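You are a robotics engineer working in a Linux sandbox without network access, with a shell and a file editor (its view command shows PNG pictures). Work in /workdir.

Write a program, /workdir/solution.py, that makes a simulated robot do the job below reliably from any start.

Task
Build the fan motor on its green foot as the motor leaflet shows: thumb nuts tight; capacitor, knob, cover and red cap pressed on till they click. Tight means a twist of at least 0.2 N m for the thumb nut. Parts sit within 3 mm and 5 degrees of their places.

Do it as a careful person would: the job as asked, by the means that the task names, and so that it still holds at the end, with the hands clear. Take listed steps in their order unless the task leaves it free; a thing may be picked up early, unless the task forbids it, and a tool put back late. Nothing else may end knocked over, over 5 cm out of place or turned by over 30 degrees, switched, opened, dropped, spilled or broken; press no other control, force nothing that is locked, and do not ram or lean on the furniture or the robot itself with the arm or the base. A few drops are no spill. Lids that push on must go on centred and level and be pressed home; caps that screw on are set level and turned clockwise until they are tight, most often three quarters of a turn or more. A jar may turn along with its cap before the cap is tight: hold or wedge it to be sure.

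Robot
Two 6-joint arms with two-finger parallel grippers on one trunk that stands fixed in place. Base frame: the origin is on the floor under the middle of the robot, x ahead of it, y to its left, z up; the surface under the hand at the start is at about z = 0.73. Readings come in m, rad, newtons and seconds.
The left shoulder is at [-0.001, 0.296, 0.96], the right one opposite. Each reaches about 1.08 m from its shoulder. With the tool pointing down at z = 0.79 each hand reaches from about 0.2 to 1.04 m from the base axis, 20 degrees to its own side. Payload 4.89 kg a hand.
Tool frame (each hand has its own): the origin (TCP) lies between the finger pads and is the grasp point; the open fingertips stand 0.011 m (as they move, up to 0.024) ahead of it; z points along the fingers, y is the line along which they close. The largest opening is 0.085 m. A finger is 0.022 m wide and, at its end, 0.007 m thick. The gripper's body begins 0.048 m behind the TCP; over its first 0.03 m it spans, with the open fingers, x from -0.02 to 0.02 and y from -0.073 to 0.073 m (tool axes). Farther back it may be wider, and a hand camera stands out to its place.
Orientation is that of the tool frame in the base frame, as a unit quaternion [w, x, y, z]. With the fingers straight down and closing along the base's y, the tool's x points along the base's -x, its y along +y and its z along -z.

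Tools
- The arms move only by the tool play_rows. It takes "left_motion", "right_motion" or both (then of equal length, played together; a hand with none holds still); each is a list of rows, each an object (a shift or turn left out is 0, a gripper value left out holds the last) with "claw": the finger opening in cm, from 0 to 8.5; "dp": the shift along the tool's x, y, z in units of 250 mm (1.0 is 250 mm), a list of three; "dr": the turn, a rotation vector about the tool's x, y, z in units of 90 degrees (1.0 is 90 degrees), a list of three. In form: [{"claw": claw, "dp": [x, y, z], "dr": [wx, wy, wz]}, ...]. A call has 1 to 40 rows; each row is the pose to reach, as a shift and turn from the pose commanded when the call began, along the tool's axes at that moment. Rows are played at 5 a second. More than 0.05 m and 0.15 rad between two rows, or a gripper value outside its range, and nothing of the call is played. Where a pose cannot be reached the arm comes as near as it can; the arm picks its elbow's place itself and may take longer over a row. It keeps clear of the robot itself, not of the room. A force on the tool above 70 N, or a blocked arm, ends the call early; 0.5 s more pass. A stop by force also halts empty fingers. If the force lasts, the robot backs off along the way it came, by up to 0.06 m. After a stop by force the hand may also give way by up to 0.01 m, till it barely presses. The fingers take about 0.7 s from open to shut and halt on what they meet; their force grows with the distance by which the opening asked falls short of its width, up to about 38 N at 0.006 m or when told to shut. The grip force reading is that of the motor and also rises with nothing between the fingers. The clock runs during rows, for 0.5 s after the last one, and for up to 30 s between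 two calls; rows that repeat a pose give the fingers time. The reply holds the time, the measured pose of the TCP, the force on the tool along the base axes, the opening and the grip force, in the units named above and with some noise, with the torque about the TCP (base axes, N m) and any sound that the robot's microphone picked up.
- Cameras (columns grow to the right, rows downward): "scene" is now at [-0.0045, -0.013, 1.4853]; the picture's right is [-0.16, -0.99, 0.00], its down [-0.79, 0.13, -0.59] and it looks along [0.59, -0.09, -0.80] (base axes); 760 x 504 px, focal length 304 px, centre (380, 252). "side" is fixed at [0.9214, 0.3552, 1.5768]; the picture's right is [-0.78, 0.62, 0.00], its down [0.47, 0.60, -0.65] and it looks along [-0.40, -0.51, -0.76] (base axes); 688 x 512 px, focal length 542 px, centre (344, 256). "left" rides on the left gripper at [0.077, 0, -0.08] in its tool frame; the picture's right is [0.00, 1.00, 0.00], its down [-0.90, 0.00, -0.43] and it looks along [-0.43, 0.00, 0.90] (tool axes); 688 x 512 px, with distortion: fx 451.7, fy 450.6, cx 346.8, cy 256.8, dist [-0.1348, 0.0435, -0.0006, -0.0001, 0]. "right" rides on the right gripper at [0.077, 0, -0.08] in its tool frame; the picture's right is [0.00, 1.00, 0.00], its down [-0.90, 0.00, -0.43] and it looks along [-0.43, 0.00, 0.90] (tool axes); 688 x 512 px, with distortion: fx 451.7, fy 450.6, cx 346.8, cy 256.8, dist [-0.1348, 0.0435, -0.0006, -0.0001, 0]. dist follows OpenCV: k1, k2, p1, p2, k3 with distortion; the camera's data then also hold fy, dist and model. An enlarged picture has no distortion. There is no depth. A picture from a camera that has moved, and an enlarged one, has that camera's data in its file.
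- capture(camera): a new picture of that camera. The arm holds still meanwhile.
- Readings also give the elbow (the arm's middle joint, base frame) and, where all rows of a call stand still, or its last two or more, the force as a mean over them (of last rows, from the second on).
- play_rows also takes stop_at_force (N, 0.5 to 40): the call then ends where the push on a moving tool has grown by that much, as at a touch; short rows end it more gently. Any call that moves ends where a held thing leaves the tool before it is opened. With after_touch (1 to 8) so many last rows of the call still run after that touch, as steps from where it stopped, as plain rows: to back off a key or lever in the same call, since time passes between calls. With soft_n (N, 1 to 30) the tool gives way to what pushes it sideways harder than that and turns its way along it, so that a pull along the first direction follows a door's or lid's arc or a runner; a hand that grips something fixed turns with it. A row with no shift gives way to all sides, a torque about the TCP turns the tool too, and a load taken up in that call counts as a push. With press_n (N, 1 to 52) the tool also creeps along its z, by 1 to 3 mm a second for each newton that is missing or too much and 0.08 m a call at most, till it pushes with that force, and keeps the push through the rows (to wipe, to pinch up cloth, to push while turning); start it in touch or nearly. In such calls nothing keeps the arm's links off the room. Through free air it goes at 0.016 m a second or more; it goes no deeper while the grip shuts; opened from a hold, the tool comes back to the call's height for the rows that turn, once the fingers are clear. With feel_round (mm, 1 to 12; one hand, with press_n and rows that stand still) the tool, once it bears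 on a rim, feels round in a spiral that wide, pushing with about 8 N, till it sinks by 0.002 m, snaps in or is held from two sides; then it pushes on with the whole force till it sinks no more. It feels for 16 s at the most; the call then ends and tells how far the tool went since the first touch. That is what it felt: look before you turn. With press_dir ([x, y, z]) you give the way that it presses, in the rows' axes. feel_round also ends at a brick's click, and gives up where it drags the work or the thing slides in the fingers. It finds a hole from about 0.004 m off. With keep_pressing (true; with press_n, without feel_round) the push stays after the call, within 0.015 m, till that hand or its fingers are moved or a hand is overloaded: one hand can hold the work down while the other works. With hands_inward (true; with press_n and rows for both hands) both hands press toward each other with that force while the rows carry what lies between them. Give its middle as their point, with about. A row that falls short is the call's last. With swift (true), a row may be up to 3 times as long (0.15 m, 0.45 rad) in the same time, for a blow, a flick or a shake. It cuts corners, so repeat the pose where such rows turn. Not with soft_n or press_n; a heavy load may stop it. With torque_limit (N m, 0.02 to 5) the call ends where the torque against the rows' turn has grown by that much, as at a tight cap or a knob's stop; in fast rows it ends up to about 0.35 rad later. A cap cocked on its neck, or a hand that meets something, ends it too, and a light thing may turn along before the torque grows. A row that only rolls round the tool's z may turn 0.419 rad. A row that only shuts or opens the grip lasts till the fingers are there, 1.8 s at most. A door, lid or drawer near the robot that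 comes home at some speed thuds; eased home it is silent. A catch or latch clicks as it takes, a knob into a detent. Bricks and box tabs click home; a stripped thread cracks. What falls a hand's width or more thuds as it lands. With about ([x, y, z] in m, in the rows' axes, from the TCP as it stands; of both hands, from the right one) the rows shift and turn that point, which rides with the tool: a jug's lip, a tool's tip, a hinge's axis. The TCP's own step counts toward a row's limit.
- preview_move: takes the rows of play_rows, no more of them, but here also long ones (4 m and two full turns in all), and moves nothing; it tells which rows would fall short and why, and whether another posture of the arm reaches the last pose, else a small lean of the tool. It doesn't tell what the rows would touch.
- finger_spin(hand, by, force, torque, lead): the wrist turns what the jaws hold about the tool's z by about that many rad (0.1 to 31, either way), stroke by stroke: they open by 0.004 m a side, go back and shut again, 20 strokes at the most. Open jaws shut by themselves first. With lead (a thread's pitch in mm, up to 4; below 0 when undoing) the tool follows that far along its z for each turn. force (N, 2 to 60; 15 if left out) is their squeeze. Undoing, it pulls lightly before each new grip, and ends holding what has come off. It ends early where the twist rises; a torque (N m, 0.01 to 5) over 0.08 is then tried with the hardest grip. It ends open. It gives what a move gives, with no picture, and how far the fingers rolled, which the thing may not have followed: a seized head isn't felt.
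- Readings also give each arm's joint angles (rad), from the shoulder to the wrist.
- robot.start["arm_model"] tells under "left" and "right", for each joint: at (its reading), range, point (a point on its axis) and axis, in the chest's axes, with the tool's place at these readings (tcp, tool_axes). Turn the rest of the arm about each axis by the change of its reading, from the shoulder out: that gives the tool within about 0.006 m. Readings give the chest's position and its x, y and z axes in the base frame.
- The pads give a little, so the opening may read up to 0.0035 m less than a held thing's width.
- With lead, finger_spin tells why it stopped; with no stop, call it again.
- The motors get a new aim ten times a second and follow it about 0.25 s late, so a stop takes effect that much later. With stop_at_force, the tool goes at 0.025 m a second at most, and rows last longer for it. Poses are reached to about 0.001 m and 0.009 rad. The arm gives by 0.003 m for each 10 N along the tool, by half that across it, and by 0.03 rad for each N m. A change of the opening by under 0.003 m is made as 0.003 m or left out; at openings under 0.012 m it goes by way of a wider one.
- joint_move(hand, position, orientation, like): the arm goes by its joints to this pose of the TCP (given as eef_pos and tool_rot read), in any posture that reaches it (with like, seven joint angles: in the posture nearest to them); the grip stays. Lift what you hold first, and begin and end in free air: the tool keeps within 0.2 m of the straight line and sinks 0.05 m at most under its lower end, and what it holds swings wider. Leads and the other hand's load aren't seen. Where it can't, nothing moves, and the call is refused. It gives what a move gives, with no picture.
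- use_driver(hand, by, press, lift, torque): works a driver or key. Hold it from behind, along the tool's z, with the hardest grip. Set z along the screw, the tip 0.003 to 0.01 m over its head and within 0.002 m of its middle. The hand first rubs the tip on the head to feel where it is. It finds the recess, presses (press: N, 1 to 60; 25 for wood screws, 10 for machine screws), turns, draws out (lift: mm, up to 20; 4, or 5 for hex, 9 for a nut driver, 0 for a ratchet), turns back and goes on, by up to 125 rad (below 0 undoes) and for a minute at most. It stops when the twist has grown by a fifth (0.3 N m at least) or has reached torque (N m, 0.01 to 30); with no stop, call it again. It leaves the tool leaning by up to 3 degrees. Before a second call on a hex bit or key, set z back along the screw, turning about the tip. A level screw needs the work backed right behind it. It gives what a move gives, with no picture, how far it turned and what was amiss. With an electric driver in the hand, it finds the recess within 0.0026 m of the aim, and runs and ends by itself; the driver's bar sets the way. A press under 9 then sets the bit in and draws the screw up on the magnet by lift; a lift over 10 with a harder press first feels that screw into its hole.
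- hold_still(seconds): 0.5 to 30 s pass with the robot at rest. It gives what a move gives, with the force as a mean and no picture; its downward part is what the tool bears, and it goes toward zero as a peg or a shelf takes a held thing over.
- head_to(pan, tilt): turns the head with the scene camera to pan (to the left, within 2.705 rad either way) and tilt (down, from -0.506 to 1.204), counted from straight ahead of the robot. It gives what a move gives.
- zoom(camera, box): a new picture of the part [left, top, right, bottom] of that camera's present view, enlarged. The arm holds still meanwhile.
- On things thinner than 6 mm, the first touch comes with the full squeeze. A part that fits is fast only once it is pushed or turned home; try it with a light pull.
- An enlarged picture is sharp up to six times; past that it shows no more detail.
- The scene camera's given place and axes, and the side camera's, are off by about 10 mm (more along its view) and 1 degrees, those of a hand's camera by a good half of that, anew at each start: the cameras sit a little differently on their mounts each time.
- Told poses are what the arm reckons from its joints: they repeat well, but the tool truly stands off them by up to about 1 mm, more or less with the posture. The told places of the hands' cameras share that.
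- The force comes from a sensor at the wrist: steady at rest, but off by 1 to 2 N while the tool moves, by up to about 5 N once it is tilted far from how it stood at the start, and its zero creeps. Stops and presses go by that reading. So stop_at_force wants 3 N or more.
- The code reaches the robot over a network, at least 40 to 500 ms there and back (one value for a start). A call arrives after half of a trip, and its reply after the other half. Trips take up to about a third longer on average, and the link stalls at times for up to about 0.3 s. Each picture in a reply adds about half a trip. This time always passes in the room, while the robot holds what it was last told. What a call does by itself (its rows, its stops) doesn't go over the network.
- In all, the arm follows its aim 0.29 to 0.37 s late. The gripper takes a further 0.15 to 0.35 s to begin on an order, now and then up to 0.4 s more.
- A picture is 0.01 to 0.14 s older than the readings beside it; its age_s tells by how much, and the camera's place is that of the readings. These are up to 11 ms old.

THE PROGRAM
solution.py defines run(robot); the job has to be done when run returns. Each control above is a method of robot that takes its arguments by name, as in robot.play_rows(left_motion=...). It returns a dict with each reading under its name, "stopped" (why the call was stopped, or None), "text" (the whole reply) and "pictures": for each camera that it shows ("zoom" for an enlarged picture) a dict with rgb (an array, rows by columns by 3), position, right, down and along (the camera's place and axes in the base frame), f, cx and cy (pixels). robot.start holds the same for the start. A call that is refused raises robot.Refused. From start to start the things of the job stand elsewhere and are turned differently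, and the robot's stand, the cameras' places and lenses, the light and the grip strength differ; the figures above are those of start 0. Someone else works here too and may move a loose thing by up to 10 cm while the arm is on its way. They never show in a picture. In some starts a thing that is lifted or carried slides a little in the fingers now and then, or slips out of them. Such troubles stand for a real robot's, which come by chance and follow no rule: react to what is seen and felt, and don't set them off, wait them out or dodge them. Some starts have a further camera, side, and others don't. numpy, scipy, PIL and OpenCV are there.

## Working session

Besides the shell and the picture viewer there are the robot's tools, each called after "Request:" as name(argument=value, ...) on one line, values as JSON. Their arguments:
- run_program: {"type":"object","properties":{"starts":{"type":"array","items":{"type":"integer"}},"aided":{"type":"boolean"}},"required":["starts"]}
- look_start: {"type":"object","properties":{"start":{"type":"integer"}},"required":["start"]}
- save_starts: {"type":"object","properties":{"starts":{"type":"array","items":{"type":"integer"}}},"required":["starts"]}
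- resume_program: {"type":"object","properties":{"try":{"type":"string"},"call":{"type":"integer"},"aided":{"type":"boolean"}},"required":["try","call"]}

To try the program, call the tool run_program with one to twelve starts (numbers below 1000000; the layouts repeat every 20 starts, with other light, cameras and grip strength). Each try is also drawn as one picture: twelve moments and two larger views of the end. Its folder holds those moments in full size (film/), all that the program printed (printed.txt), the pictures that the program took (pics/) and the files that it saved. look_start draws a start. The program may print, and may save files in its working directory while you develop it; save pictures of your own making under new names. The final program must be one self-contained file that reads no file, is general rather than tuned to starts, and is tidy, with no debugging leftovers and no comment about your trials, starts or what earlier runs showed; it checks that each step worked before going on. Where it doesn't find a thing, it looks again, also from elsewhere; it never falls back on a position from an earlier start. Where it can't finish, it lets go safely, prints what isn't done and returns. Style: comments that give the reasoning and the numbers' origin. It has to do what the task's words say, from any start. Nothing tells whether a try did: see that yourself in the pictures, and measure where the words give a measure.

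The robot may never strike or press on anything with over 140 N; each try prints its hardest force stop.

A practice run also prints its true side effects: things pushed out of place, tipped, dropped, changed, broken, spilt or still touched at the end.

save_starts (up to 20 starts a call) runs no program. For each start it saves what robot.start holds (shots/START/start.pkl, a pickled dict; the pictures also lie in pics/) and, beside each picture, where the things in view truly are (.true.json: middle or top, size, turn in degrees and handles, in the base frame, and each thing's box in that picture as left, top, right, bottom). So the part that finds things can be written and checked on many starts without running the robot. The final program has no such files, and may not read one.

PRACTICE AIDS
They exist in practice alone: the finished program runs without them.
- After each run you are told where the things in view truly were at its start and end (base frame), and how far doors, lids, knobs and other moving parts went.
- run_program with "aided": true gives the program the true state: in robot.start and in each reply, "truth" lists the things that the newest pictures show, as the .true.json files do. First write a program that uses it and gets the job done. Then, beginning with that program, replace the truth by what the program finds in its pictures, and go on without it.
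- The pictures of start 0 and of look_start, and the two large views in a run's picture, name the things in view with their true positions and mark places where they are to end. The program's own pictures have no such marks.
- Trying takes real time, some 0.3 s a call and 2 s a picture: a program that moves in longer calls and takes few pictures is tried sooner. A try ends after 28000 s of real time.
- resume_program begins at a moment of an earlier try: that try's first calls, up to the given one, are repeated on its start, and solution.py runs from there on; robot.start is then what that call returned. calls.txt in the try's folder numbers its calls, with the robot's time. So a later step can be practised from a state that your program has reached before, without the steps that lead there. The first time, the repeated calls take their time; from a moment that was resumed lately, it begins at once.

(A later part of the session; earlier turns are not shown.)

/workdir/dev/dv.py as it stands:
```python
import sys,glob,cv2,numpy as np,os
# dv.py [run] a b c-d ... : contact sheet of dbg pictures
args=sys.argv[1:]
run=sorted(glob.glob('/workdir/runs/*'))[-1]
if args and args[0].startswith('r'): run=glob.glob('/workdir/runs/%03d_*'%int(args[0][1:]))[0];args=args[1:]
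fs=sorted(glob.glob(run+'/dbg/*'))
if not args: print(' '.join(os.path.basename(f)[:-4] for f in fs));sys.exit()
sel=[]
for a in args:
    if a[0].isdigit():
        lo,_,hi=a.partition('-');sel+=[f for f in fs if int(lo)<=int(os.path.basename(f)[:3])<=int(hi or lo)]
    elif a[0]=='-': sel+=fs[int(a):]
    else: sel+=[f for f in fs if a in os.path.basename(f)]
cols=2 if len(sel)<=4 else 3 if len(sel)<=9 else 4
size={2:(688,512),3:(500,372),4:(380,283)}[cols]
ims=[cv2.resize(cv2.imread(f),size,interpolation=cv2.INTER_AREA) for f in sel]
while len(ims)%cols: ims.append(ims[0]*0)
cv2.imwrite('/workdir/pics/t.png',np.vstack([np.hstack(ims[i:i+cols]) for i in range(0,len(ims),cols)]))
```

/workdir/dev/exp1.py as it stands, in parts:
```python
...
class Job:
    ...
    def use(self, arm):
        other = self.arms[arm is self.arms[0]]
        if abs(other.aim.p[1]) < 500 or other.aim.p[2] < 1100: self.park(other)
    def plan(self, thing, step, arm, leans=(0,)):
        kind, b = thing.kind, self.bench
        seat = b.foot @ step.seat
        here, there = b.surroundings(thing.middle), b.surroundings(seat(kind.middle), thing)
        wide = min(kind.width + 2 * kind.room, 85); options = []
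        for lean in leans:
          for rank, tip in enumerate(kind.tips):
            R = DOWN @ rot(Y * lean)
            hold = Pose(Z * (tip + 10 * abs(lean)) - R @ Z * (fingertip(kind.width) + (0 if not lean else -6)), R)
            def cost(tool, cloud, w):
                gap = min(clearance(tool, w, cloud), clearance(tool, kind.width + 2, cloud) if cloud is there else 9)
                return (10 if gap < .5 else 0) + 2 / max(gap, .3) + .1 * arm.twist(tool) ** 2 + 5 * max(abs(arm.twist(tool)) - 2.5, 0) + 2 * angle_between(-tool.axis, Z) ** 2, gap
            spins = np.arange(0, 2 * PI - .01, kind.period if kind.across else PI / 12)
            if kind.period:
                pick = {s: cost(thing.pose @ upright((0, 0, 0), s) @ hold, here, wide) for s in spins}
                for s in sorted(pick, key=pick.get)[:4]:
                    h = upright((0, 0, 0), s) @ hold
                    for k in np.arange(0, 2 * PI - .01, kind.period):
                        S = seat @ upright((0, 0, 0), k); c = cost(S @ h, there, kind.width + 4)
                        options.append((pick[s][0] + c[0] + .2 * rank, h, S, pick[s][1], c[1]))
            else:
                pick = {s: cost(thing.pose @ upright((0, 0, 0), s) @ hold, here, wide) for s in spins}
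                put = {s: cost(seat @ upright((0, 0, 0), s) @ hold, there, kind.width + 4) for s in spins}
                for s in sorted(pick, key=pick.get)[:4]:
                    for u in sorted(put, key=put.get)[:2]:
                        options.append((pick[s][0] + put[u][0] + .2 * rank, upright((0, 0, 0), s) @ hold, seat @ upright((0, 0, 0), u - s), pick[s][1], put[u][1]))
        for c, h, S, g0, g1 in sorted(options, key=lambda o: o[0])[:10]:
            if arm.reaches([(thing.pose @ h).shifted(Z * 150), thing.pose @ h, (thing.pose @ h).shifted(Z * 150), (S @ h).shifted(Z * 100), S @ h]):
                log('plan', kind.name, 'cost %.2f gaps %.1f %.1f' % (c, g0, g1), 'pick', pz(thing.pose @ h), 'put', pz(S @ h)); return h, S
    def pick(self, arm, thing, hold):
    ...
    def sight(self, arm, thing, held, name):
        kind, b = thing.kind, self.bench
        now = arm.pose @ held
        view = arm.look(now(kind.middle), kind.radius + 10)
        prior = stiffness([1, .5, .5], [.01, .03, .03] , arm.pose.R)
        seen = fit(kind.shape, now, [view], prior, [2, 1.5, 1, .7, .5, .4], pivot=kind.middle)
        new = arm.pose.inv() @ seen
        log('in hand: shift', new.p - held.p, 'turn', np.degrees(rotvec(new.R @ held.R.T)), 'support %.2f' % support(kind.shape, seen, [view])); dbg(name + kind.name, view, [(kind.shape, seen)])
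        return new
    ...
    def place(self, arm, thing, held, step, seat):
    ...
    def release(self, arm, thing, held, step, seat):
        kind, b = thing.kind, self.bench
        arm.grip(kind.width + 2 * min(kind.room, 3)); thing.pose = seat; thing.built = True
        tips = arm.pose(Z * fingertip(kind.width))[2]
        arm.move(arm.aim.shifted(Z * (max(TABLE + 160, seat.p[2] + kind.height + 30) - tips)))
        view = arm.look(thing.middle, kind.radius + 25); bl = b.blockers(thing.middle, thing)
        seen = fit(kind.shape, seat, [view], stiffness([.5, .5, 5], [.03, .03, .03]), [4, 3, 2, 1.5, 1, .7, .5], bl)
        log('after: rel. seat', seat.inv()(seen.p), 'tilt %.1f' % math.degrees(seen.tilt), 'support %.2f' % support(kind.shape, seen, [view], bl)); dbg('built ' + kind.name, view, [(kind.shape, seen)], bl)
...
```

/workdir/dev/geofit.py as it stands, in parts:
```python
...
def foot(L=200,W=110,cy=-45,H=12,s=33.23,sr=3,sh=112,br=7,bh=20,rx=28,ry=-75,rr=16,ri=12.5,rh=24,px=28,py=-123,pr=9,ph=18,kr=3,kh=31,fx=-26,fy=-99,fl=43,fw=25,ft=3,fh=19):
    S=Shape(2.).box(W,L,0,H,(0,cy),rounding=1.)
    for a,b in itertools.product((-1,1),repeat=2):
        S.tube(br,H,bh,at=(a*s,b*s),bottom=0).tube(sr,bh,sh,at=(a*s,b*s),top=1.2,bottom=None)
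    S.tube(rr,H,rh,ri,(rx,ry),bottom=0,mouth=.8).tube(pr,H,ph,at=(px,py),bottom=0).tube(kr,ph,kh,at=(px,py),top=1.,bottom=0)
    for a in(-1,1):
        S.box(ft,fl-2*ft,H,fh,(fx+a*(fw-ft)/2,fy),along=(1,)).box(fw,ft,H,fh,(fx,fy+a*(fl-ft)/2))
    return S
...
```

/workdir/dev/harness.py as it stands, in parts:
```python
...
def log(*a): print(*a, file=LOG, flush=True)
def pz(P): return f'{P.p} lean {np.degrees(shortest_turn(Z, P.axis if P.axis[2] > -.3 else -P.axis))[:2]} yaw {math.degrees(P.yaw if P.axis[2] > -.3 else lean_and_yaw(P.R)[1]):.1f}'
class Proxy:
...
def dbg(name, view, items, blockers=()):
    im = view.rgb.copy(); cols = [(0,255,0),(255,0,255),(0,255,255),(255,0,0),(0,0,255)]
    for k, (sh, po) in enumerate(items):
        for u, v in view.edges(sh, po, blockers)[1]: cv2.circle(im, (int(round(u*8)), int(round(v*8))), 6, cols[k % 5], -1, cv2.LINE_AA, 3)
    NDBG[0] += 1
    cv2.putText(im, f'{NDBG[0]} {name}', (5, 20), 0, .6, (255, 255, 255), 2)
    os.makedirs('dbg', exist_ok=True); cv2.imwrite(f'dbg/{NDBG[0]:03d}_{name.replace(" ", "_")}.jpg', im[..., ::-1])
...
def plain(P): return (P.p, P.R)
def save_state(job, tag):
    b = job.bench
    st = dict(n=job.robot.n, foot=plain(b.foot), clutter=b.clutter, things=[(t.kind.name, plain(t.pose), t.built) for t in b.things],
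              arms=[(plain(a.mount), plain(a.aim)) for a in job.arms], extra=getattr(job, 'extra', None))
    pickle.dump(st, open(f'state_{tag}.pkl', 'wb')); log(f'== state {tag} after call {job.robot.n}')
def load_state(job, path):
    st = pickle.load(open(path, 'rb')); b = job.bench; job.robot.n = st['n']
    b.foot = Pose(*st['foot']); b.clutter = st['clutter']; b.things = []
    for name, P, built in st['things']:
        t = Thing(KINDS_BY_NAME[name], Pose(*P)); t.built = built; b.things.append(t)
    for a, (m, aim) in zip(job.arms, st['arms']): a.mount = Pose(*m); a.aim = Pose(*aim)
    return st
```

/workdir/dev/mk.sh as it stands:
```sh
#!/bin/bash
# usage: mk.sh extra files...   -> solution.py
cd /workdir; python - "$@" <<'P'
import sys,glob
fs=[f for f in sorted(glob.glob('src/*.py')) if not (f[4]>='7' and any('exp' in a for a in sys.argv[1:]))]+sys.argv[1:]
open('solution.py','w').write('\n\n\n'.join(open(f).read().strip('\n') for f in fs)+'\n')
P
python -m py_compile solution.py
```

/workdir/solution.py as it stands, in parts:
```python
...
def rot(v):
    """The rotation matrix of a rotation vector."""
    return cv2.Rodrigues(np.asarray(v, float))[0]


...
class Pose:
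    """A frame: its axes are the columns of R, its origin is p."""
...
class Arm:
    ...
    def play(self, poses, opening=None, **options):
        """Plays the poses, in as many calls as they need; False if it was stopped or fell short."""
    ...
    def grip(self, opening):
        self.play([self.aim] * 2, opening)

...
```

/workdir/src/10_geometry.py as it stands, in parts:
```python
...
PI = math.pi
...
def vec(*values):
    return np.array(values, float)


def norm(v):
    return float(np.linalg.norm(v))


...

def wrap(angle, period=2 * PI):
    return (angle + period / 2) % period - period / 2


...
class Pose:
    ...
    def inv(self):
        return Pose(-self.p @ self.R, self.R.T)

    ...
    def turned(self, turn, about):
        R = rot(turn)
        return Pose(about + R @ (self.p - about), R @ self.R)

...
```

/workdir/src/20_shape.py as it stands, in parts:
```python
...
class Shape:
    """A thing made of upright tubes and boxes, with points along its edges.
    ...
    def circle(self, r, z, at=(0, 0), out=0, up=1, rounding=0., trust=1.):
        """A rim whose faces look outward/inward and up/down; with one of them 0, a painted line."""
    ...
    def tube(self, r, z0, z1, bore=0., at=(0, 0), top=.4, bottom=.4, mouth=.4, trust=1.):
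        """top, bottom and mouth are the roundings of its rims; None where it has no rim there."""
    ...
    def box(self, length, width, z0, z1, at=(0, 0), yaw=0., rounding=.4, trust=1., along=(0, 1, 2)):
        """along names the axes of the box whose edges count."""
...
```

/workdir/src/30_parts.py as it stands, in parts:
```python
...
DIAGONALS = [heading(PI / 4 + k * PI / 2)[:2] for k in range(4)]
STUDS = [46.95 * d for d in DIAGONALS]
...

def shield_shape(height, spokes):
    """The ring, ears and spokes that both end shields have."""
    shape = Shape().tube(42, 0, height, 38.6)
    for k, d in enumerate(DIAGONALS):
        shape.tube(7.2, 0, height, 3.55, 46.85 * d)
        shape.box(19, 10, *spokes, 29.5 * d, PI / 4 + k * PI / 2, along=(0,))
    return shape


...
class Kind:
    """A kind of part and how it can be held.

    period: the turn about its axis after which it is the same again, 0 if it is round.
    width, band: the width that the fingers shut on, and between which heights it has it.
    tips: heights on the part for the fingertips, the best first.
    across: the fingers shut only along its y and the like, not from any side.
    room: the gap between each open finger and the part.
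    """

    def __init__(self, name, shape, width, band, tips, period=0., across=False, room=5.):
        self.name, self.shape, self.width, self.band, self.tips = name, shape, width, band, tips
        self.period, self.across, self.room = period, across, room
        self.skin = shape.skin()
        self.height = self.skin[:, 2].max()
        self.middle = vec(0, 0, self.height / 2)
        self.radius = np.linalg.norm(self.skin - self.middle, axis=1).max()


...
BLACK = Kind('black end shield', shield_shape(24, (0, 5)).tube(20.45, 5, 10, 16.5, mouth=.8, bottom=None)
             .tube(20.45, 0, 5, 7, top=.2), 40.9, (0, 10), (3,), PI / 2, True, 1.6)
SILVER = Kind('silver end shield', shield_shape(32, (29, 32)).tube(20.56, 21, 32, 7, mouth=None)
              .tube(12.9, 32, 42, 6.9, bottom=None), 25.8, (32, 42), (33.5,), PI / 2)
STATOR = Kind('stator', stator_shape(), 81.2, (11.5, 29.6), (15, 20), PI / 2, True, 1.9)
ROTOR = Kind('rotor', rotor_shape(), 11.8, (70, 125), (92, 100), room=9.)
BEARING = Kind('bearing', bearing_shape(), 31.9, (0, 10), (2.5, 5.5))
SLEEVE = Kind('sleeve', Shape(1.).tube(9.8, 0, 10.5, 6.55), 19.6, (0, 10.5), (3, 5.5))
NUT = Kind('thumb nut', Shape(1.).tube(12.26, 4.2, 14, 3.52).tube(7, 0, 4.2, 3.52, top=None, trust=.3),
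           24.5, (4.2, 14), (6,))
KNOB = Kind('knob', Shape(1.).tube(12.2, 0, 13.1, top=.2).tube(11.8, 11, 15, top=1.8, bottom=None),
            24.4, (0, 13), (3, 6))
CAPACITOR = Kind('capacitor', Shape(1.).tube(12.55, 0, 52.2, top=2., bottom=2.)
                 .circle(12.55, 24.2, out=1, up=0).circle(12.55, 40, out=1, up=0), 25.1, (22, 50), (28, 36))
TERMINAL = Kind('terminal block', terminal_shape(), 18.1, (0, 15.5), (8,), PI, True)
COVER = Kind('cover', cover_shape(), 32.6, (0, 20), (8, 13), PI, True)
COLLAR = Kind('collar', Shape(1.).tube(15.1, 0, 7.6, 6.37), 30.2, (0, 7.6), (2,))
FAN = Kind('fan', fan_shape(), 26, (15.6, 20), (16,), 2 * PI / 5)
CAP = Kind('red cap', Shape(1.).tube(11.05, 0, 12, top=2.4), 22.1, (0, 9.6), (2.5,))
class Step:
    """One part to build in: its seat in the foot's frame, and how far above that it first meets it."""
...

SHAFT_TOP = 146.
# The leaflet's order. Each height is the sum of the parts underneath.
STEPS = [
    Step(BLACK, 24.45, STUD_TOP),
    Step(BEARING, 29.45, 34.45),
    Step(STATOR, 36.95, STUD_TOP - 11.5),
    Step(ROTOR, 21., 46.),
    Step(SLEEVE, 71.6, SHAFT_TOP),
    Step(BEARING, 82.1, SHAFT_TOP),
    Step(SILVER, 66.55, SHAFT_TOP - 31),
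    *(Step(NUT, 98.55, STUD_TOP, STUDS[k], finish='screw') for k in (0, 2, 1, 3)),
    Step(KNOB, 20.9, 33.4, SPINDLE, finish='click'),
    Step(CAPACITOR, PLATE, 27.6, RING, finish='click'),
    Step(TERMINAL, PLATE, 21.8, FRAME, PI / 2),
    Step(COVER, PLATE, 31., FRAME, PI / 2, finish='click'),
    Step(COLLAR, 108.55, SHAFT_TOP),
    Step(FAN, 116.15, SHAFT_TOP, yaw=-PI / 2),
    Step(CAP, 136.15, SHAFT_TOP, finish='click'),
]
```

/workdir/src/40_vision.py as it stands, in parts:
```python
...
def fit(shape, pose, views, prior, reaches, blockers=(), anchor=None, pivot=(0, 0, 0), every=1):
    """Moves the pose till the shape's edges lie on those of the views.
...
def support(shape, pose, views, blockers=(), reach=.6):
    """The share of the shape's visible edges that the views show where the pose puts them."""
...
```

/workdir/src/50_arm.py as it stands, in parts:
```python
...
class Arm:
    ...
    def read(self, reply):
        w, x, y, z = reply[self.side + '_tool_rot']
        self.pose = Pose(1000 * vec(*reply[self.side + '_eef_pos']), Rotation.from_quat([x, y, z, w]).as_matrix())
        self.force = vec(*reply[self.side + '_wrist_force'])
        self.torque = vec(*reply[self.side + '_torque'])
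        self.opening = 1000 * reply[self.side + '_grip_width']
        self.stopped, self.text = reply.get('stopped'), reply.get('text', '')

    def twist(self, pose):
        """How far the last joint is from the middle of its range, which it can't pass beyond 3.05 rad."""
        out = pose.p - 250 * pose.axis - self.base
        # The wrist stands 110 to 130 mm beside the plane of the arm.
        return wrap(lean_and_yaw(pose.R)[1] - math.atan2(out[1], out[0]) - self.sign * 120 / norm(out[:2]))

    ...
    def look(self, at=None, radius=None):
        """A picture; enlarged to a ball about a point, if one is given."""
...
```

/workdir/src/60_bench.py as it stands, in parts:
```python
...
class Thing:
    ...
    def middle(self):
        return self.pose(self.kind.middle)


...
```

View /workdir/pics/t.png

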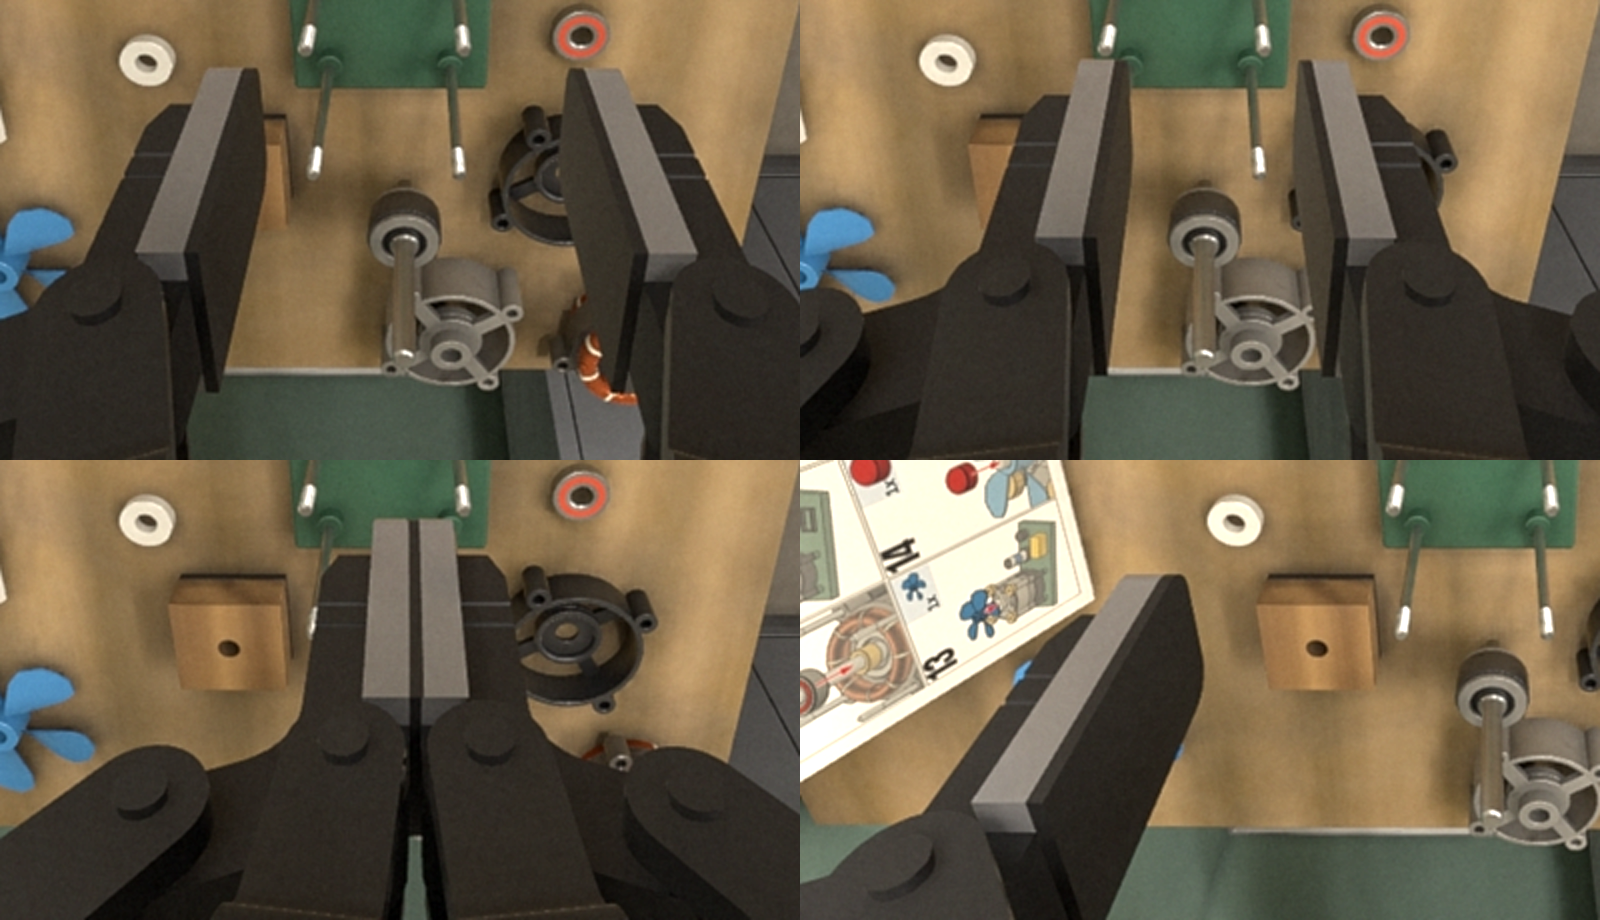

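```bash
cd /workdir; python - <<'EOF'
s=open('src/30_parts.py').read()
a=s.index('STUDS = ');b=s.index('def shield_shape')
s=s[:a]+'''STUDS = [46.85 * d for d in DIAGONALS]
RING, SPINDLE, FRAME = (28, -74.2), (28.1, -122.4), (-26.25, -98.3)
PLATE, STUD_TOP = 16., 113.4


def foot_shape():
    shape = Shape(2.).box(109.8, 199.6, .5, PLATE, (0, -44.55), rounding=4.)
    for at in STUDS:
        shape.tube(6.97, PLATE, 25, at=at, bottom=0).tube(2.75, 25, 96.4, at=at, top=None, bottom=None)
        shape.tube(2.95, 96.4, STUD_TOP, at=at, top=1.2, bottom=0, trust=2.)
    shape.tube(16.5, PLATE, 27.8, 12.75, RING, bottom=0, mouth=.8)
    shape.tube(9, PLATE, 21, at=SPINDLE, bottom=0).tube(2.9, 21, 33.7, at=SPINDLE, top=1., bottom=0)
    for side in (-1, 1):
        shape.box(2.9, 37.2, PLATE, 21.8, FRAME + vec(side * 11.1, 0), along=(1,))
        shape.box(25.1, 2.9, PLATE, 21.8, FRAME + vec(0, side * 20.05))
    return shape


'''+s[b:]
s=s.replace("shape.tube(7.2, 0, height, 3.55, 46.85 * d)","shape.tube(7.2, 0, height, 3.55, STUDS[k])")
s=s.replace("""    across: the fingers shut only along its y and the like, not from any side.
""","""    sides: the directions, counted from its y, along which the fingers may shut.
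""")
s=s.replace("period=0., across=False, room=5.","period=0., sides=turns(24), room=5.").replace("self.period, self.across, self.room = period, across, room","self.period, self.sides, self.room = period, sides, room")
s=s.replace("PI / 2, True, 1.6","PI / 2, turns(4), 1.6").replace("PI / 2, True, 1.9","PI / 2, turns(4), 1.9").replace("PI, True)","PI, turns(2))").replace("(33.5,), PI / 2)","(33.5,), PI / 2, turns(8) + PI / 8)")
s=s.replace("SHAFT_TOP = 146.","SHAFT_TOP = 147.")
a=s.index('STEPS = [')
s=s[:a]+'''STEPS = [
    Step(BLACK, 25.6, STUD_TOP),
    Step(BEARING, 31.2, 35.6),
    Step(STATOR, 38.1, STUD_TOP - 11.5),
    Step(ROTOR, 22., 47.),
    Step(SLEEVE, 74., SHAFT_TOP),
    Step(BEARING, 84.3, SHAFT_TOP),
    Step(SILVER, 67.8, SHAFT_TOP - 31),
    *(Step(NUT, 100., STUD_TOP, STUDS[k], finish='screw') for k in (0, 2, 1, 3)),
    Step(KNOB, 21., 33.7, SPINDLE, finish='click'),
    Step(CAPACITOR, PLATE, 27.8, RING, finish='click'),
    Step(TERMINAL, PLATE, 21.8, FRAME, PI / 2),
    Step(COVER, PLATE, 32., FRAME, PI / 2, finish='click'),
    Step(COLLAR, 110., SHAFT_TOP),
    Step(FAN, 118., SHAFT_TOP, yaw=-PI / 2),
    Step(CAP, 138., SHAFT_TOP, finish='click'),
]
'''
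open('src/30_parts.py','w').write(s)
s=open('src/10_geometry.py').read()
s=s.replace('''def wrap(''','''def turns(n):
    """n angles evenly round the circle."""
    return np.arange(n) * 2 * PI / n


def wrap(''')
open('src/10_geometry.py','w').write(s)
s=open('dev/exp1.py').read()
s=s.replace("spins = np.arange(0, 2 * PI - .01, kind.period if kind.across else PI / 12)","spins = kind.sides")
s=s.replace("seen = fit(kind.shape, now, [view], prior, [2, 1.5, 1, .7, .5, .4], pivot=kind.middle)",
"""seen = max((fit(kind.shape, now.turned(now.axis * a, now.p), [view], prior, [3, 2, 1.5, 1, .7, .5, .4], pivot=kind.middle) for a in ((0, -.12, .12, -.24, .24, -.36, .36) if kind.period else (0,))), key=lambda P: support(kind.shape, P, [view]))""")
open('dev/exp1.py','w').write(s)
EOF
cat > dev/main.py <<'EOF'
def one(job, i, leans=(0,)):
    b = job.bench; step = STEPS[i]; save_state(job, i)
    thing = min((t for t in b.things if t.kind is step.kind and not t.built), key=lambda t: norm(t.middle - b.foot.p))
    arm = job.arms[int(thing.middle[1] < -70)]; job.use(arm)
    hold, seat = job.plan(thing, step, arm, leans)
    held = job.pick(arm, thing, hold)
    rel = b.foot.inv() @ seat
    held, up = job.place(arm, thing, held, step, seat)
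    return arm, thing, held, step, rel, up
def run(robot):
    job = Job(Proxy(robot)); load_state(job, '/workdir/runs/009_start0/state_6.pkl'); b = job.bench
    try:
        arm, thing, held, step, rel, up = one(job, 6)
        if up[2] > 4: log('stuck'); job.sight(arm, thing, held, 'stuck '); return
        job.release(arm, thing, held, step, b.foot @ rel)
        arm, thing, held, step, rel, up = one(job, 7)
        job.sight(arm, thing, held, 'on stud ')
        job.extra = plain(held); save_state(job, 'nut')
        log(arm.twist(arm.pose), pz(arm.pose))
        r = job.robot.finger_spin(hand=arm.side, by=6.3, lead=1, torque=.3); arm.read(r); arm.aim = arm.pose
        log(r['text'], pz(arm.pose)); dbg('spun', arm.look(arm.pose(Z * 20), 40), [])
    except Exception: log(traceback.format_exc())
EOF
dev/mk.sh dev/harness.py dev/exp1.py dev/main.py
```

```text
(no output)
```

Request:
resume_program(try="runs/009_start0", call=115)

```text
start 0: the program ran to its end; ended at 270 s after 32 calls; force stops 0; side effects: none; picture: runs/010_start0/film.png
truly, at the start (base frame, m): black end shield middle [0.391, 0.002, 0.742], turned -116.0 degrees; ball bearing middle [0.646, -0.306, 0.745], turned -15.0 degrees; wound stator middle [0.425, 0.189, 0.751], turned -97.0 degrees; rotor middle [0.662, -0.029, 0.792], turned 30.0 degrees; shaft sleeve middle [0.454, -0.495, 0.735], turned -92.0 degrees; ball bearing middle [0.689, -0.151, 0.735], turned -7.0 degrees; silver end shield middle [0.531, 0.122, 0.751], turned -5.0 degrees; dust collar middle [0.42, -0.166, 0.734], turned 48.0 degrees; fan wheel middle [0.664, 0.177, 0.74], turned -91.0 degrees; terminal block middle [0.74, -0.474, 0.738], turned -178.0 degrees; thumb nut middle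 [0.429, -0.088, 0.737], turned 128.0 degrees; thumb nut middle [0.363, -0.311, 0.737], turned -105.0 degrees; thumb nut middle [0.511, -0.289, 0.747], turned -77.0 degrees; thumb nut middle [0.831, -0.439, 0.737], turned 180.0 degrees; shaft cap middle [0.724, -0.425, 0.736], turned -126.0 degrees; capacitor middle [0.357, -0.246, 0.742], turned 67.0 degrees
truly, at the end (base frame, m): black end shield middle [0.561, -0.06, 0.768], turned -90.0 degrees; ball bearing middle [0.561, -0.06, 0.819], turned 16.0 degrees; wound stator middle [0.56, -0.059, 0.789], turned -90.0 degrees; rotor middle [0.56, -0.06, 0.814], turned 15.0 degrees; shaft sleeve middle [0.56, -0.06, 0.809], turned -31.0 degrees; ball bearing middle [0.56, -0.06, 0.766], turned -7.0 degrees; silver end shield middle [0.56, -0.06, 0.819], turned 0.0 degrees; dust collar middle [0.42, -0.166, 0.734], turned 48.0 degrees; fan wheel middle [0.664, 0.177, 0.74], turned -91.0 degrees; terminal block middle [0.74, -0.474, 0.738], turned -178.0 degrees; thumb nut middle [0.593, -0.027, 0.842], turned 129.0 degrees; thumb nut middle [0.363, -0.311, 0.737], turned -105.0 degrees; thumb nut middle [0.511, -0.289, 0.747], turned -77.0 degrees; thumb nut middle [0.831, -0.439, 0.737], turned 180.0 degrees; shaft cap middle [0.724, -0.425, 0.736], turned -126.0 degrees; capacitor middle [0.357, -0.246, 0.742], turned 67.0 degrees
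```

```bash
cd /workdir; cat $(ls -d runs/* | tail -1)/log.txt | grep -v zoom | cut -c1-460; tail -3 runs/009_start0/calls.txt
```

```text
== state 6 after call 115
#116 [183s +3.4] play_rows {} R n=15 claw=-1.00 t=196.8 p=[ 417.6 -518.9 1148.6] f=[-0.2, 0.4, 0.4] tq=[-0.06, -0.03, -0.01] w=37.6 g=0.1
#117 [183s +0.4] preview_move {}
       ok
plan silver end shield cost 1.09 gaps 2.4 7.9 pick [531.   122.   787.71] lean [-0.  0.] yaw -27.5 put [561.   -59.66 855.5 ] lean [-0. -0.] yaw -22.5
#118 [186s +2.3] play_rows {} L n=13 claw=3.58 t=200.6 p=[528.6 120.1 819.2] f=[0.1, 0.1, 0.0] tq=[0.0, 0.01, 0.01] w=36.0 g=0.0
seen [531.54 122.39 729.96] lean [-0.04 -0.01] yaw -4.6 moved [ 0.54  0.39 -0.04] support 0.72
#120 [188s +1.0] play_rows {} L n=2 claw=-1.00 t=202.3 p=[531.9 122.9 799.6] f=[-0.4, -0.5, 0.3] tq=[0.08, -0.06, 0.02] w=36.0 g=0.0
#121 [189s +1.0] play_rows {'stop_at_force': 6} L n=2 claw=-1.00 t=203.8 p=[531.9 121.9 787.3] f=[-0.1, 0.1, 0.6] tq=[0.0, -0.03, 0.0] w=36.0 g=0.0
at grasp: err [ 0.38 -0.53 -0.37] True
#122 [191s +2.2] play_rows {} L n=2 claw=0.00 t=205.6 p=[531.8 121.9 787.3] f=[-0.2, 0.1, 0.6] tq=[-0.01, -0.06, -0.01] w=24.0 g=38.0
held y off 0.39 width 24.0
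#123 [193s +1.6] play_rows {} L n=2 claw=-1.00 t=206.8 p=[531.6 122.  817. ] f=[0.0, -0.2, -2.1] tq=[0.04, 0.02, 0.0] w=24.0 g=38.0
#124 [196s +3.3] play_rows {} L n=10 claw=-1.00 t=209.7 p=[559.7 -61.1 912.3] f=[-0.5, 0.2, -1.3] tq=[-0.01, -0.07, 0.0] w=24.0 g=37.8
in hand: shift [-0.01  0.77 -0.  ] turn [ 0.03  0.01 -0.02] support 0.67
foot: shift [-0.13  0.24 -0.  ] turn 0.04 support 0.52
#127 [200s +1.5] play_rows {} L n=2 claw=-1.00 t=211.9 p=[560.8 -60.2 906.1] f=[-0.2, 0.1, -0.8] tq=[-0.01, -0.04, 0.0] w=24.0 g=37.9
over entry: err [-0.22  0.09 -0.23]
#128 [207s +6.2] play_rows {'stop_at_force': 6} L n=3 claw=-1.00 t=215.5 p=[560.8 -60.6 855.3] f=[-0.4, -0.4, 0.0] tq=[-0.06, -0.06, -0.01] w=24.0 g=37.2
       stopped in row 3 (left hand): the force on the tool changed by as much as was asked; the commanded pose now lies on the row's line, as far along as the tool got
down: ok False part rel. seat [-0.   -0.4   0.17] force [-0.4 -0.4  0. ]
#129 [209s +2.6] play_rows {} L n=2 claw=3.18 t=217.2 p=[560.8 -60.6 855.2] f=[-0.4, -0.5, 0.1] tq=[0.08, -0.06, 0.0] w=31.6 g=0.1
#130 [210s +1.0] play_rows {} L n=3 claw=-1.00 t=218.6 p=[561.2 -59.9 914.2] f=[0.2, -0.1, -0.8] tq=[0.02, 0.03, -0.03] w=31.6 g=0.1
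after: rel. seat [-0.   -0.57 -0.08] tilt 0.2 support 0.68
== state 7 after call 131
#132 [214s +3.0] play_rows {} L n=18 claw=-1.00 t=223.5 p=[ 417.8  520.7 1145.4] f=[-0.1, -0.6, -0.2] tq=[0.08, -0.03, -0.01] w=31.6 g=0.1
#133 [215s +0.5] preview_move {}
       ok
plan thumb nut cost 0.74 gaps 4.7 6.3 pick [429.   -88.   760.29] lean [-0.  0.] yaw 30.0 put [593.98 -26.27 860.29] lean [-0. -0.] yaw 30.0
#134 [217s +2.1] play_rows {} R n=14 claw=3.45 t=227.7 p=[426.7 -85.2 793.3] f=[0.1, -0.8, 0.6] tq=[0.09, -0.02, 0.0] w=34.3 g=0.2
seen [429.5  -87.32 730.11] lean [ 0.01 -0.03] yaw -0.0 moved [0.5  0.68 0.11] support 0.77
#136 [219s +1.1] play_rows {} R n=2 claw=-1.00 t=229.2 p=[429.2 -87.4 771.1] f=[0.6, -0.4, 1.0] tq=[0.05, 0.07, 0.0] w=34.3 g=0.1
#137 [220s +1.2] play_rows {'stop_at_force': 6} R n=2 claw=-1.00 t=230.7 p=[429.3 -87.4 760.7] f=[0.3, -0.7, 0.0] tq=[0.1, 0.04, 0.01] w=34.3 g=0.0
at grasp: err [-0.18 -0.08  0.3 ] True
#138 [222s +1.7] play_rows {} R n=2 claw=0.00 t=232.3 p=[429.3 -87.4 760.9] f=[0.1, -0.7, 0.2] tq=[0.11, 0.03, 0.01] w=24.8 g=38.1
held y off -0.05 width 24.8
#139 [223s +1.4] play_rows {} R n=2 claw=-1.00 t=233.5 p=[429.4 -87.6 790.7] f=[0.2, 0.0, -0.1] tq=[0.0, 0.02, 0.0] w=24.8 g=37.9
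#140 [226s +3.1] play_rows {} R n=10 claw=-1.00 t=236.4 p=[592.4 -25.1 882.9] f=[-0.4, 0.1, 0.3] tq=[0.0, -0.06, 0.0] w=24.8 g=37.8
in hand: shift [-0.25  0.33 -0.16] turn [-0.04 -0.14 -0.  ] support 0.74
foot: shift [ 0.15 -0.8   0.02] turn -0.25 support 0.61
#143 [230s +1.5] play_rows {} R n=2 claw=-1.00 t=238.3 p=[593.9 -27.4 876.5] f=[-0.3, -0.2, 0.3] tq=[0.02, -0.05, 0.0] w=24.8 g=37.8
over entry: err [-0.22  0.28 -0.54]
#144 [234s +3.2] play_rows {'stop_at_force': 6} R n=2 claw=-1.00 t=239.9 p=[593.5 -26.9 867. ] f=[-0.4, -0.3, 1.0] tq=[0.01, -0.03, 0.0] w=24.8 g=37.3
       stopped in row 2 (right hand): the force on the tool changed by as much as was asked; the commanded pose now lies on the row's line, as far along as the tool got
down: ok False part rel. seat [-0.58  0.71  6.36] force [-0.4 -0.3  1. ]
in hand: shift [ 0.19 -0.07 -0.05] turn [-0.01 -0.42 -0.  ] support 0.74
== state nut after call 145
0.07360151504963053 [593.5 -26.9 867. ] lean [-0.11 -0.03] yaw 30.3
#146 [283s +48.5] finger_spin {'hand': 'right', 'by': 6.3, 'lead': 1, 'torque': 0.3} R n=1 claw=-1.00 t=269.8 p=[593.1 -27.1 866.7] f=[0.6, -0.4, 0.3] tq=[0.06, 0.06, 0.0] w=37.2 g=0.0
       fingers rolled: 6.301 | strokes: 4
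time_s: 269.8
left_eef_pos: [0.4179, 0.5207, 1.1455]
left_tool_rot: [-0.001, -0.001, 1.0, -0.003]
left_wrist_force: [-0.6, -0.4, -0.2]
left_mean force: [-0.2, -0.27, -0.1]
left_torque: [0.07, -0.06, 0.0]
left_grip_width: 0.0316
left_grasp_force: 0.1
left_joint angles: [-0.646, -0.344, 0.0, 1.845, 1.496, 1.567, -0.644]
left_elbow: [-0.05, 0.328, 1.36]
right_eef_pos: [0.5931, -0.0271, 0.8667]
right_tool_rot: [-0.003, -0.254, 0.967, -0.003]
right_wrist_force: [0.6, -0.4, 0.3]
right_mean force: [0.62, -0.39, 0.43]
right_torque: [0.06, 0.06, 0.0]
right_grip_width: 0.0372
right_grasp_force: 0.0
right_joint angles: [0.433, 0.548, 0.0, 1.599, 2.14, 1.576, -0.08]
right_elbow: [0.2582, -0.321, 1.323]
chest position: [-0.0001, 0.0001, 0.9601]
chest axes: [[1.0, 0.0, 0.0], [0.0, 1.0, 0.0], [0.0, 0.0, 1.0]]
head pan, tilt: [-0.157, 0.935]
fingers rolled: 6.301
strokes: 4 [593.1 -27.1 866.7] lean [-0.42  0.25] yaw 29.4
127 211.7 s play_rows
128 213.0 s play_rows
129 213.2 s zoom
```

```bash
cd /workdir
python - <<'EOF'
s=open('/workdir/dev/main.py').read()
a=s.index('def run')
s=s[:a]+'''def roll(arm, by, down=0, pace=.4, **kw):
    n = math.ceil(abs(by) / pace); a = arm.aim
    poses = [a @ Pose(Z * down * t, rot(Z * by * t)) for t in np.arange(1, n + 1) / n]
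    ok = arm.play(poses, **kw); log('  twist', round(arm.twist(arm.pose), 3), pz(arm.pose)); return ok
def run(robot):
    job = Job(Proxy(robot)); load_state(job, '/workdir/runs/010_start0/state_nut.pkl'); b = job.bench; arm = job.arms[1]; job.robot.n = 146
    try:
        arm.grip(31)
        for k in range(7):
            if not roll(arm, -(2.8 - arm.twist(arm.pose)), torque_limit=.12): log('hit on the way back'); break
            arm.grip(0)
            ok = roll(arm, 5.6, .9, torque_limit=.2)
            dbg('spun', arm.look(arm.pose(Z * 20), 30), [])
            if not ok:
                job.robot.hold_still(seconds=1)
                for j in range(3): roll(arm, .15, 0, .05, torque_limit=.15)
                break
            arm.grip(31)
    except Exception: log(traceback.format_exc())
'''
open('/workdir/dev/main.py','w').write(s)
EOF
dev/mk.sh dev/harness.py dev/exp1.py dev/main.py; tail -4 runs/010_start0/calls.txt
```

```text
144 239.9 s play_rows
145 240.1 s zoom
146 269.8 s finger_spin
147 270.0 s zoom
```

Request:
resume_program(try="runs/010_start0", call=146)

```text
start 0: the program ran to its end; ended at 351 s after 48 calls; force stops 0; side effects: motor nut0 is still touched; picture: runs/011_start0/film.png
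truly, at the start (base frame, m): black end shield middle [0.391, 0.002, 0.742], turned -116.0 degrees; ball bearing middle [0.646, -0.306, 0.745], turned -15.0 degrees; wound stator middle [0.425, 0.189, 0.751], turned -97.0 degrees; rotor middle [0.662, -0.029, 0.792], turned 30.0 degrees; shaft sleeve middle [0.454, -0.495, 0.735], turned -92.0 degrees; ball bearing middle [0.689, -0.151, 0.735], turned -7.0 degrees; silver end shield middle [0.531, 0.122, 0.751], turned -5.0 degrees; dust collar middle [0.42, -0.166, 0.734], turned 48.0 degrees; fan wheel middle [0.664, 0.177, 0.74], turned -91.0 degrees; terminal block middle [0.74, -0.474, 0.738], turned -178.0 degrees; thumb nut middle [0.429, -0.088, 0.737], turned 128.0 degrees; thumb nut middle [0.363, -0.311, 0.737], turned -105.0 degrees; thumb nut middle [0.511, -0.289, 0.747], turned -77.0 degrees; thumb nut middle [0.831, -0.439, 0.737], turned 180.0 degrees; shaft cap middle [0.724, -0.425, 0.736], turned -126.0 degrees; capacitor middle [0.357, -0.246, 0.742], turned 67.0 degrees
truly, at the end (base frame, m): black end shield middle [0.561, -0.06, 0.768], turned -90.0 degrees; ball bearing middle [0.561, -0.06, 0.819], turned 16.0 degrees; wound stator middle [0.56, -0.059, 0.789], turned -90.0 degrees; rotor middle [0.56, -0.06, 0.814], turned 15.0 degrees; silver end shield middle [0.561, -0.06, 0.819], turned 0.0 degrees; dust collar middle [0.42, -0.166, 0.734], turned 48.0 degrees; fan wheel middle [0.664, 0.177, 0.74], turned -91.0 degrees; terminal block middle [0.74, -0.474, 0.738], turned -178.0 degrees; thumb nut middle [0.593, -0.027, 0.837], turned 80.0 degrees; thumb nut middle [0.363, -0.311, 0.737], turned -105.0 degrees; thumb nut middle [0.511, -0.289, 0.747], turned -77.0 degrees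; thumb nut middle [0.831, -0.439, 0.737], turned 180.0 degrees; shaft cap middle [0.724, -0.425, 0.736], turned -126.0 degrees; capacitor middle [0.357, -0.246, 0.742], turned 67.0 degrees; terminal cover middle [0.385, -0.382, 0.741], turned 102.0 degrees; speed knob middle [0.592, -0.5, 0.738], turned 19.0 degrees
```

```bash
cd /workdir; cat $(ls -d runs/* | tail -1)/log.txt | grep -v zoom | cut -c1-360
```

```text
#147 [76s +0.9] play_rows {} R n=2 claw=3.10 t=271.4 p=[593.1 -26.9 866.6] f=[0.6, -0.6, 0.5] tq=[0.08, 0.07, 0.0] w=31.2 g=0.1
#148 [77s +1.2] play_rows {'torque_limit': 0.12} R n=7 claw=-1.00 t=273.6 p=[593.3 -26.7 866.4] f=[0.1, -0.2, 0.9] tq=[0.01, 0.02, -0.01] w=31.2 g=0.0
  twist 2.801 [593.3 -26.7 866.4] lean [-0.34 -0.02] yaw -173.3
#149 [79s +1.9] play_rows {} R n=2 claw=0.00 t=275.2 p=[593.3 -26.8 866.4] f=[0.3, -0.6, 0.7] tq=[0.03, 0.02, 0.0] w=24.8 g=37.4
#150 [84s +5.0] play_rows {'torque_limit': 0.2} R n=7 claw=-1.00 t=277.4 p=[593.4 -26.9 865.7] f=[1.2, 0.3, 0.5] tq=[0.12, 0.04, 0.02] w=24.8 g=37.5
#151 [89s +4.7] play_rows {'torque_limit': 0.2} R n=7 claw=-1.00 t=279.7 p=[593.4 -26.9 865.2] f=[-0.2, -0.9, 0.6] tq=[0.09, -0.02, 0.03] w=24.8 g=38.0
  twist -2.798 [593.4 -26.9 865.2] lean [0.02 0.26] yaw -134.4
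#153 [92s +1.8] play_rows {} R n=2 claw=3.10 t=281.6 p=[593.4 -26.9 865.3] f=[-0.1, -0.7, 0.7] tq=[0.08, -0.01, 0.01] w=30.7 g=0.0
#154 [93s +1.0] play_rows {'torque_limit': 0.12} R n=7 claw=-1.00 t=283.9 p=[593.6 -27.  865.6] f=[0.3, -0.5, 0.1] tq=[0.06, 0.04, -0.02] w=30.7 g=0.1
#155 [94s +1.0] play_rows {'torque_limit': 0.12} R n=7 claw=-1.00 t=286.1 p=[593.3 -27.  865.3] f=[0.5, -0.1, 0.4] tq=[-0.01, 0.07, -0.01] w=30.7 g=0.1
  twist 2.796 [593.3 -27.  865.3] lean [-0.23 -0.01] yaw -173.7
#156 [96s +2.1] play_rows {} R n=2 claw=0.00 t=287.7 p=[593.3 -26.9 865.4] f=[0.4, 0.3, 0.9] tq=[0.05, 0.07, -0.03] w=24.4 g=37.9
#157 [101s +4.6] play_rows {'torque_limit': 0.2} R n=7 claw=-1.00 t=289.9 p=[593.4 -27.  865.2] f=[-0.5, -0.2, 0.7] tq=[0.0, -0.1, 0.0] w=24.4 g=37.5
#158 [106s +4.9] play_rows {'torque_limit': 0.2} R n=7 claw=-1.00 t=292.1 p=[593.4 -27.  864.8] f=[-0.2, -0.2, -0.1] tq=[-0.01, -0.02, 0.02] w=24.4 g=37.5
  twist -2.804 [593.4 -27.  864.8] lean [0.06 0.15] yaw -134.7
#160 [109s +2.0] play_rows {} R n=2 claw=3.10 t=294.0 p=[593.4 -27.  864.8] f=[-0.2, -0.3, 0.0] tq=[0.02, -0.04, 0.0] w=31.2 g=0.1
#161 [110s +1.0] play_rows {'torque_limit': 0.12} R n=7 claw=-1.00 t=296.3 p=[593.3 -27.1 864.8] f=[0.4, -0.6, 0.9] tq=[0.08, 0.05, -0.01] w=31.2 g=0.1
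#162 [111s +1.1] play_rows {'torque_limit': 0.12} R n=7 claw=-1.00 t=298.5 p=[593.3 -26.9 864.9] f=[0.4, -0.5, 0.7] tq=[0.06, 0.03, -0.02] w=31.2 g=0.0
#163 [111s +0.6] play_rows {'torque_limit': 0.12} R n=1 claw=-1.00 t=299.5 p=[593.3 -26.8 865.1] f=[0.1, -0.2, 0.4] tq=[0.02, -0.01, 0.0] w=31.2 g=0.1
  twist 2.805 [593.3 -26.8 865.1] lean [0.1  0.24] yaw -173.3
#164 [113s +2.0] play_rows {} R n=2 claw=0.00 t=301.1 p=[593.2 -27.1 864.9] f=[0.0, -0.6, 0.4] tq=[-0.01, -0.03, 0.0] w=24.8 g=37.7
#165 [118s +4.6] play_rows {'torque_limit': 0.2} R n=7 claw=-1.00 t=303.4 p=[593.4 -26.9 864.3] f=[-0.3, -0.6, 0.4] tq=[0.04, -0.05, 0.01] w=24.8 g=37.8
#166 [124s +6.2] play_rows {'torque_limit': 0.2} R n=7 claw=-1.00 t=305.6 p=[593.2 -27.  863.9] f=[0.8, -0.2, 1.1] tq=[0.0, 0.08, 0.01] w=24.8 g=37.7
  twist -2.801 [593.2 -27.  863.9] lean [-0.18  0.42] yaw -134.5
#168 [128s +2.8] play_rows {} R n=2 claw=3.10 t=307.5 p=[593.2 -27.  863.9] f=[0.8, -0.5, 0.8] tq=[0.05, 0.1, -0.01] w=31.6 g=0.0
#169 [130s +1.3] play_rows {'torque_limit': 0.12} R n=7 claw=-1.00 t=309.9 p=[593.2 -27.1 863.3] f=[0.1, -0.4, 0.9] tq=[0.05, 0.02, 0.0] w=31.6 g=0.1
#170 [131s +1.2] play_rows {'torque_limit': 0.12} R n=7 claw=-1.00 t=312.1 p=[593.3 -27.2 863.4] f=[0.8, -0.6, 0.7] tq=[0.08, 0.11, -0.02] w=31.6 g=0.1
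#171 [131s +0.5] play_rows {'torque_limit': 0.12} R n=1 claw=-1.00 t=313.1 p=[592.6 -27.  863.9] f=[0.5, 0.5, 0.3] tq=[-0.07, 0.07, -0.01] w=31.6 g=0.1
  twist 2.803 [592.6 -27.  863.9] lean [0.1  0.24] yaw -173.5
#172 [135s +3.2] play_rows {} R n=2 claw=0.00 t=314.7 p=[592.5 -26.9 863.9] f=[-0.4, 0.7, 0.3] tq=[-0.04, 0.0, 0.01] w=24.8 g=37.7
#173 [142s +7.2] play_rows {'torque_limit': 0.2} R n=7 claw=-1.00 t=316.9 p=[594.1 -26.5 863.3] f=[3.9, 2.6, 0.9] tq=[0.15, 0.07, 0.02] w=24.8 g=37.3
#174 [150s +7.7] play_rows {'torque_limit': 0.2} R n=7 claw=-1.00 t=319.4 p=[592.8 -27.4 862.9] f=[0.3, -3.6, 0.8] tq=[0.04, 0.08, 0.01] w=24.8 g=38.0
  twist -2.806 [592.8 -27.4 862.9] lean [-0.24  0.27] yaw -134.7
#176 [154s +3.0] play_rows {} R n=2 claw=3.10 t=321.3 p=[593.  -26.4 862.8] f=[0.0, -0.4, 0.2] tq=[0.05, 0.0, 0.0] w=30.7 g=0.1
#177 [155s +1.1] play_rows {'torque_limit': 0.12} R n=7 claw=-1.00 t=323.5 p=[592.9 -27.1 862.4] f=[0.7, 0.1, 0.9] tq=[-0.02, 0.08, 0.0] w=30.7 g=0.1
#178 [156s +1.2] play_rows {'torque_limit': 0.12} R n=7 claw=-1.00 t=325.7 p=[593.1 -27.  862.6] f=[0.3, -0.1, 1.0] tq=[0.02, 0.02, 0.0] w=30.7 g=0.0
  twist 2.801 [593.1 -27.  862.6] lean [-0.24  0.1 ] yaw -173.5
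#179 [160s +3.6] play_rows {} R n=2 claw=0.00 t=327.5 p=[593.1 -26.9 862.8] f=[0.3, 0.4, 1.3] tq=[0.06, 0.04, -0.01] w=24.4 g=37.7
#180 [168s +7.8] play_rows {'torque_limit': 0.2} R n=7 claw=-1.00 t=329.8 p=[593.2 -26.9 862.3] f=[0.4, -0.3, 0.1] tq=[0.04, 0.06, 0.02] w=24.4 g=37.6
#181 [178s +10.2] play_rows {'torque_limit': 0.2} R n=7 claw=-1.00 t=332.0 p=[593.3 -27.  861.8] f=[0.1, -0.3, 0.2] tq=[-0.01, 0.02, 0.01] w=24.4 g=38.3
  twist -2.8 [593.3 -27.  861.8] lean [0.02 0.26] yaw -134.5
#183 [183s +3.2] play_rows {} R n=2 claw=3.10 t=333.9 p=[593.3 -27.  861.9] f=[0.7, -0.4, 0.1] tq=[0.05, 0.08, -0.01] w=31.2 g=0.1
#184 [184s +1.3] play_rows {'torque_limit': 0.12} R n=7 claw=-1.00 t=336.1 p=[593.1 -27.1 862.1] f=[0.9, -0.2, 1.0] tq=[0.01, 0.11, -0.02] w=31.2 g=0.1
#185 [185s +1.1] play_rows {'torque_limit': 0.12} R n=7 claw=-1.00 t=338.6 p=[593.5 -27.  861.5] f=[0.6, -0.5, 0.5] tq=[0.06, 0.08, -0.02] w=31.2 g=0.1
#186 [186s +0.7] play_rows {'torque_limit': 0.12} R n=1 claw=-1.00 t=339.6 p=[593.4 -26.9 861.9] f=[0.4, 0.3, 1.0] tq=[-0.06, 0.05, -0.02] w=31.6 g=0.0
  twist 2.803 [593.4 -26.9 861.9] lean [-0.02  0.34] yaw -173.5
#187 [190s +3.7] play_rows {} R n=2 claw=0.00 t=341.4 p=[593.4 -26.9 861.9] f=[0.6, -0.6, 1.3] tq=[-0.07, 0.06, 0.0] w=24.4 g=38.0
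#188 [196s +6.9] play_rows {'torque_limit': 0.2} R n=7 claw=-1.00 t=343.6 p=[593.4 -26.9 861.5] f=[0.8, -0.9, 0.4] tq=[0.26, 0.13, 0.01] w=24.4 g=38.1
#189 [201s +4.3] play_rows {'torque_limit': 0.2} R n=7 claw=-1.00 t=345.4 p=[593.4 -27.  861.3] f=[0.2, 0.4, 0.8] tq=[-0.05, 0.01, -0.24] w=24.0 g=37.9
       stopped in row 5 (right hand): the torque grew by the amount asked; the commanded pose is now the measured one
  twist -1.375 [593.4 -27.  861.3] lean [0.05 0.1 ] yaw -52.8
#191 [206s +3.8] hold_still {'seconds': 1}
#192 [208s +2.2] play_rows {'torque_limit': 0.15} R n=3 claw=-1.00 t=348.5 p=[593.4 -27.  861.3] f=[-0.4, -0.4, 0.5] tq=[0.06, -0.05, -0.25] w=24.0 g=37.9
       stopped in row 2 (right hand): the torque grew by the amount asked; the commanded pose is now the measured one
  twist -1.383 [593.4 -27.  861.3] lean [-0.05  0.15] yaw -53.2
#193 [211s +2.6] play_rows {'torque_limit': 0.15} R n=3 claw=-1.00 t=349.6 p=[593.4 -27.  861.3] f=[0.9, 0.6, 0.3] tq=[-0.06, 0.12, -0.25] w=24.0 g=38.2
       stopped in row 3 (right hand): the torque grew by the amount asked; the commanded pose is now the measured one
  twist -1.398 [593.4 -27.  861.3] lean [0.05 0.1 ] yaw -54.1
#194 [213s +2.6] play_rows {'torque_limit': 0.15} R n=3 claw=-1.00 t=350.8 p=[593.4 -27.  861.3] f=[0.0, 0.3, 1.0] tq=[-0.01, 0.02, -0.25] w=24.0 g=38.1
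       stopped in row 3 (right hand): the torque grew by the amount asked; the commanded pose is now the measured one
  twist -1.415 [593.4 -27.  861.3] lean [-0.1   0.05] yaw -55.0
```

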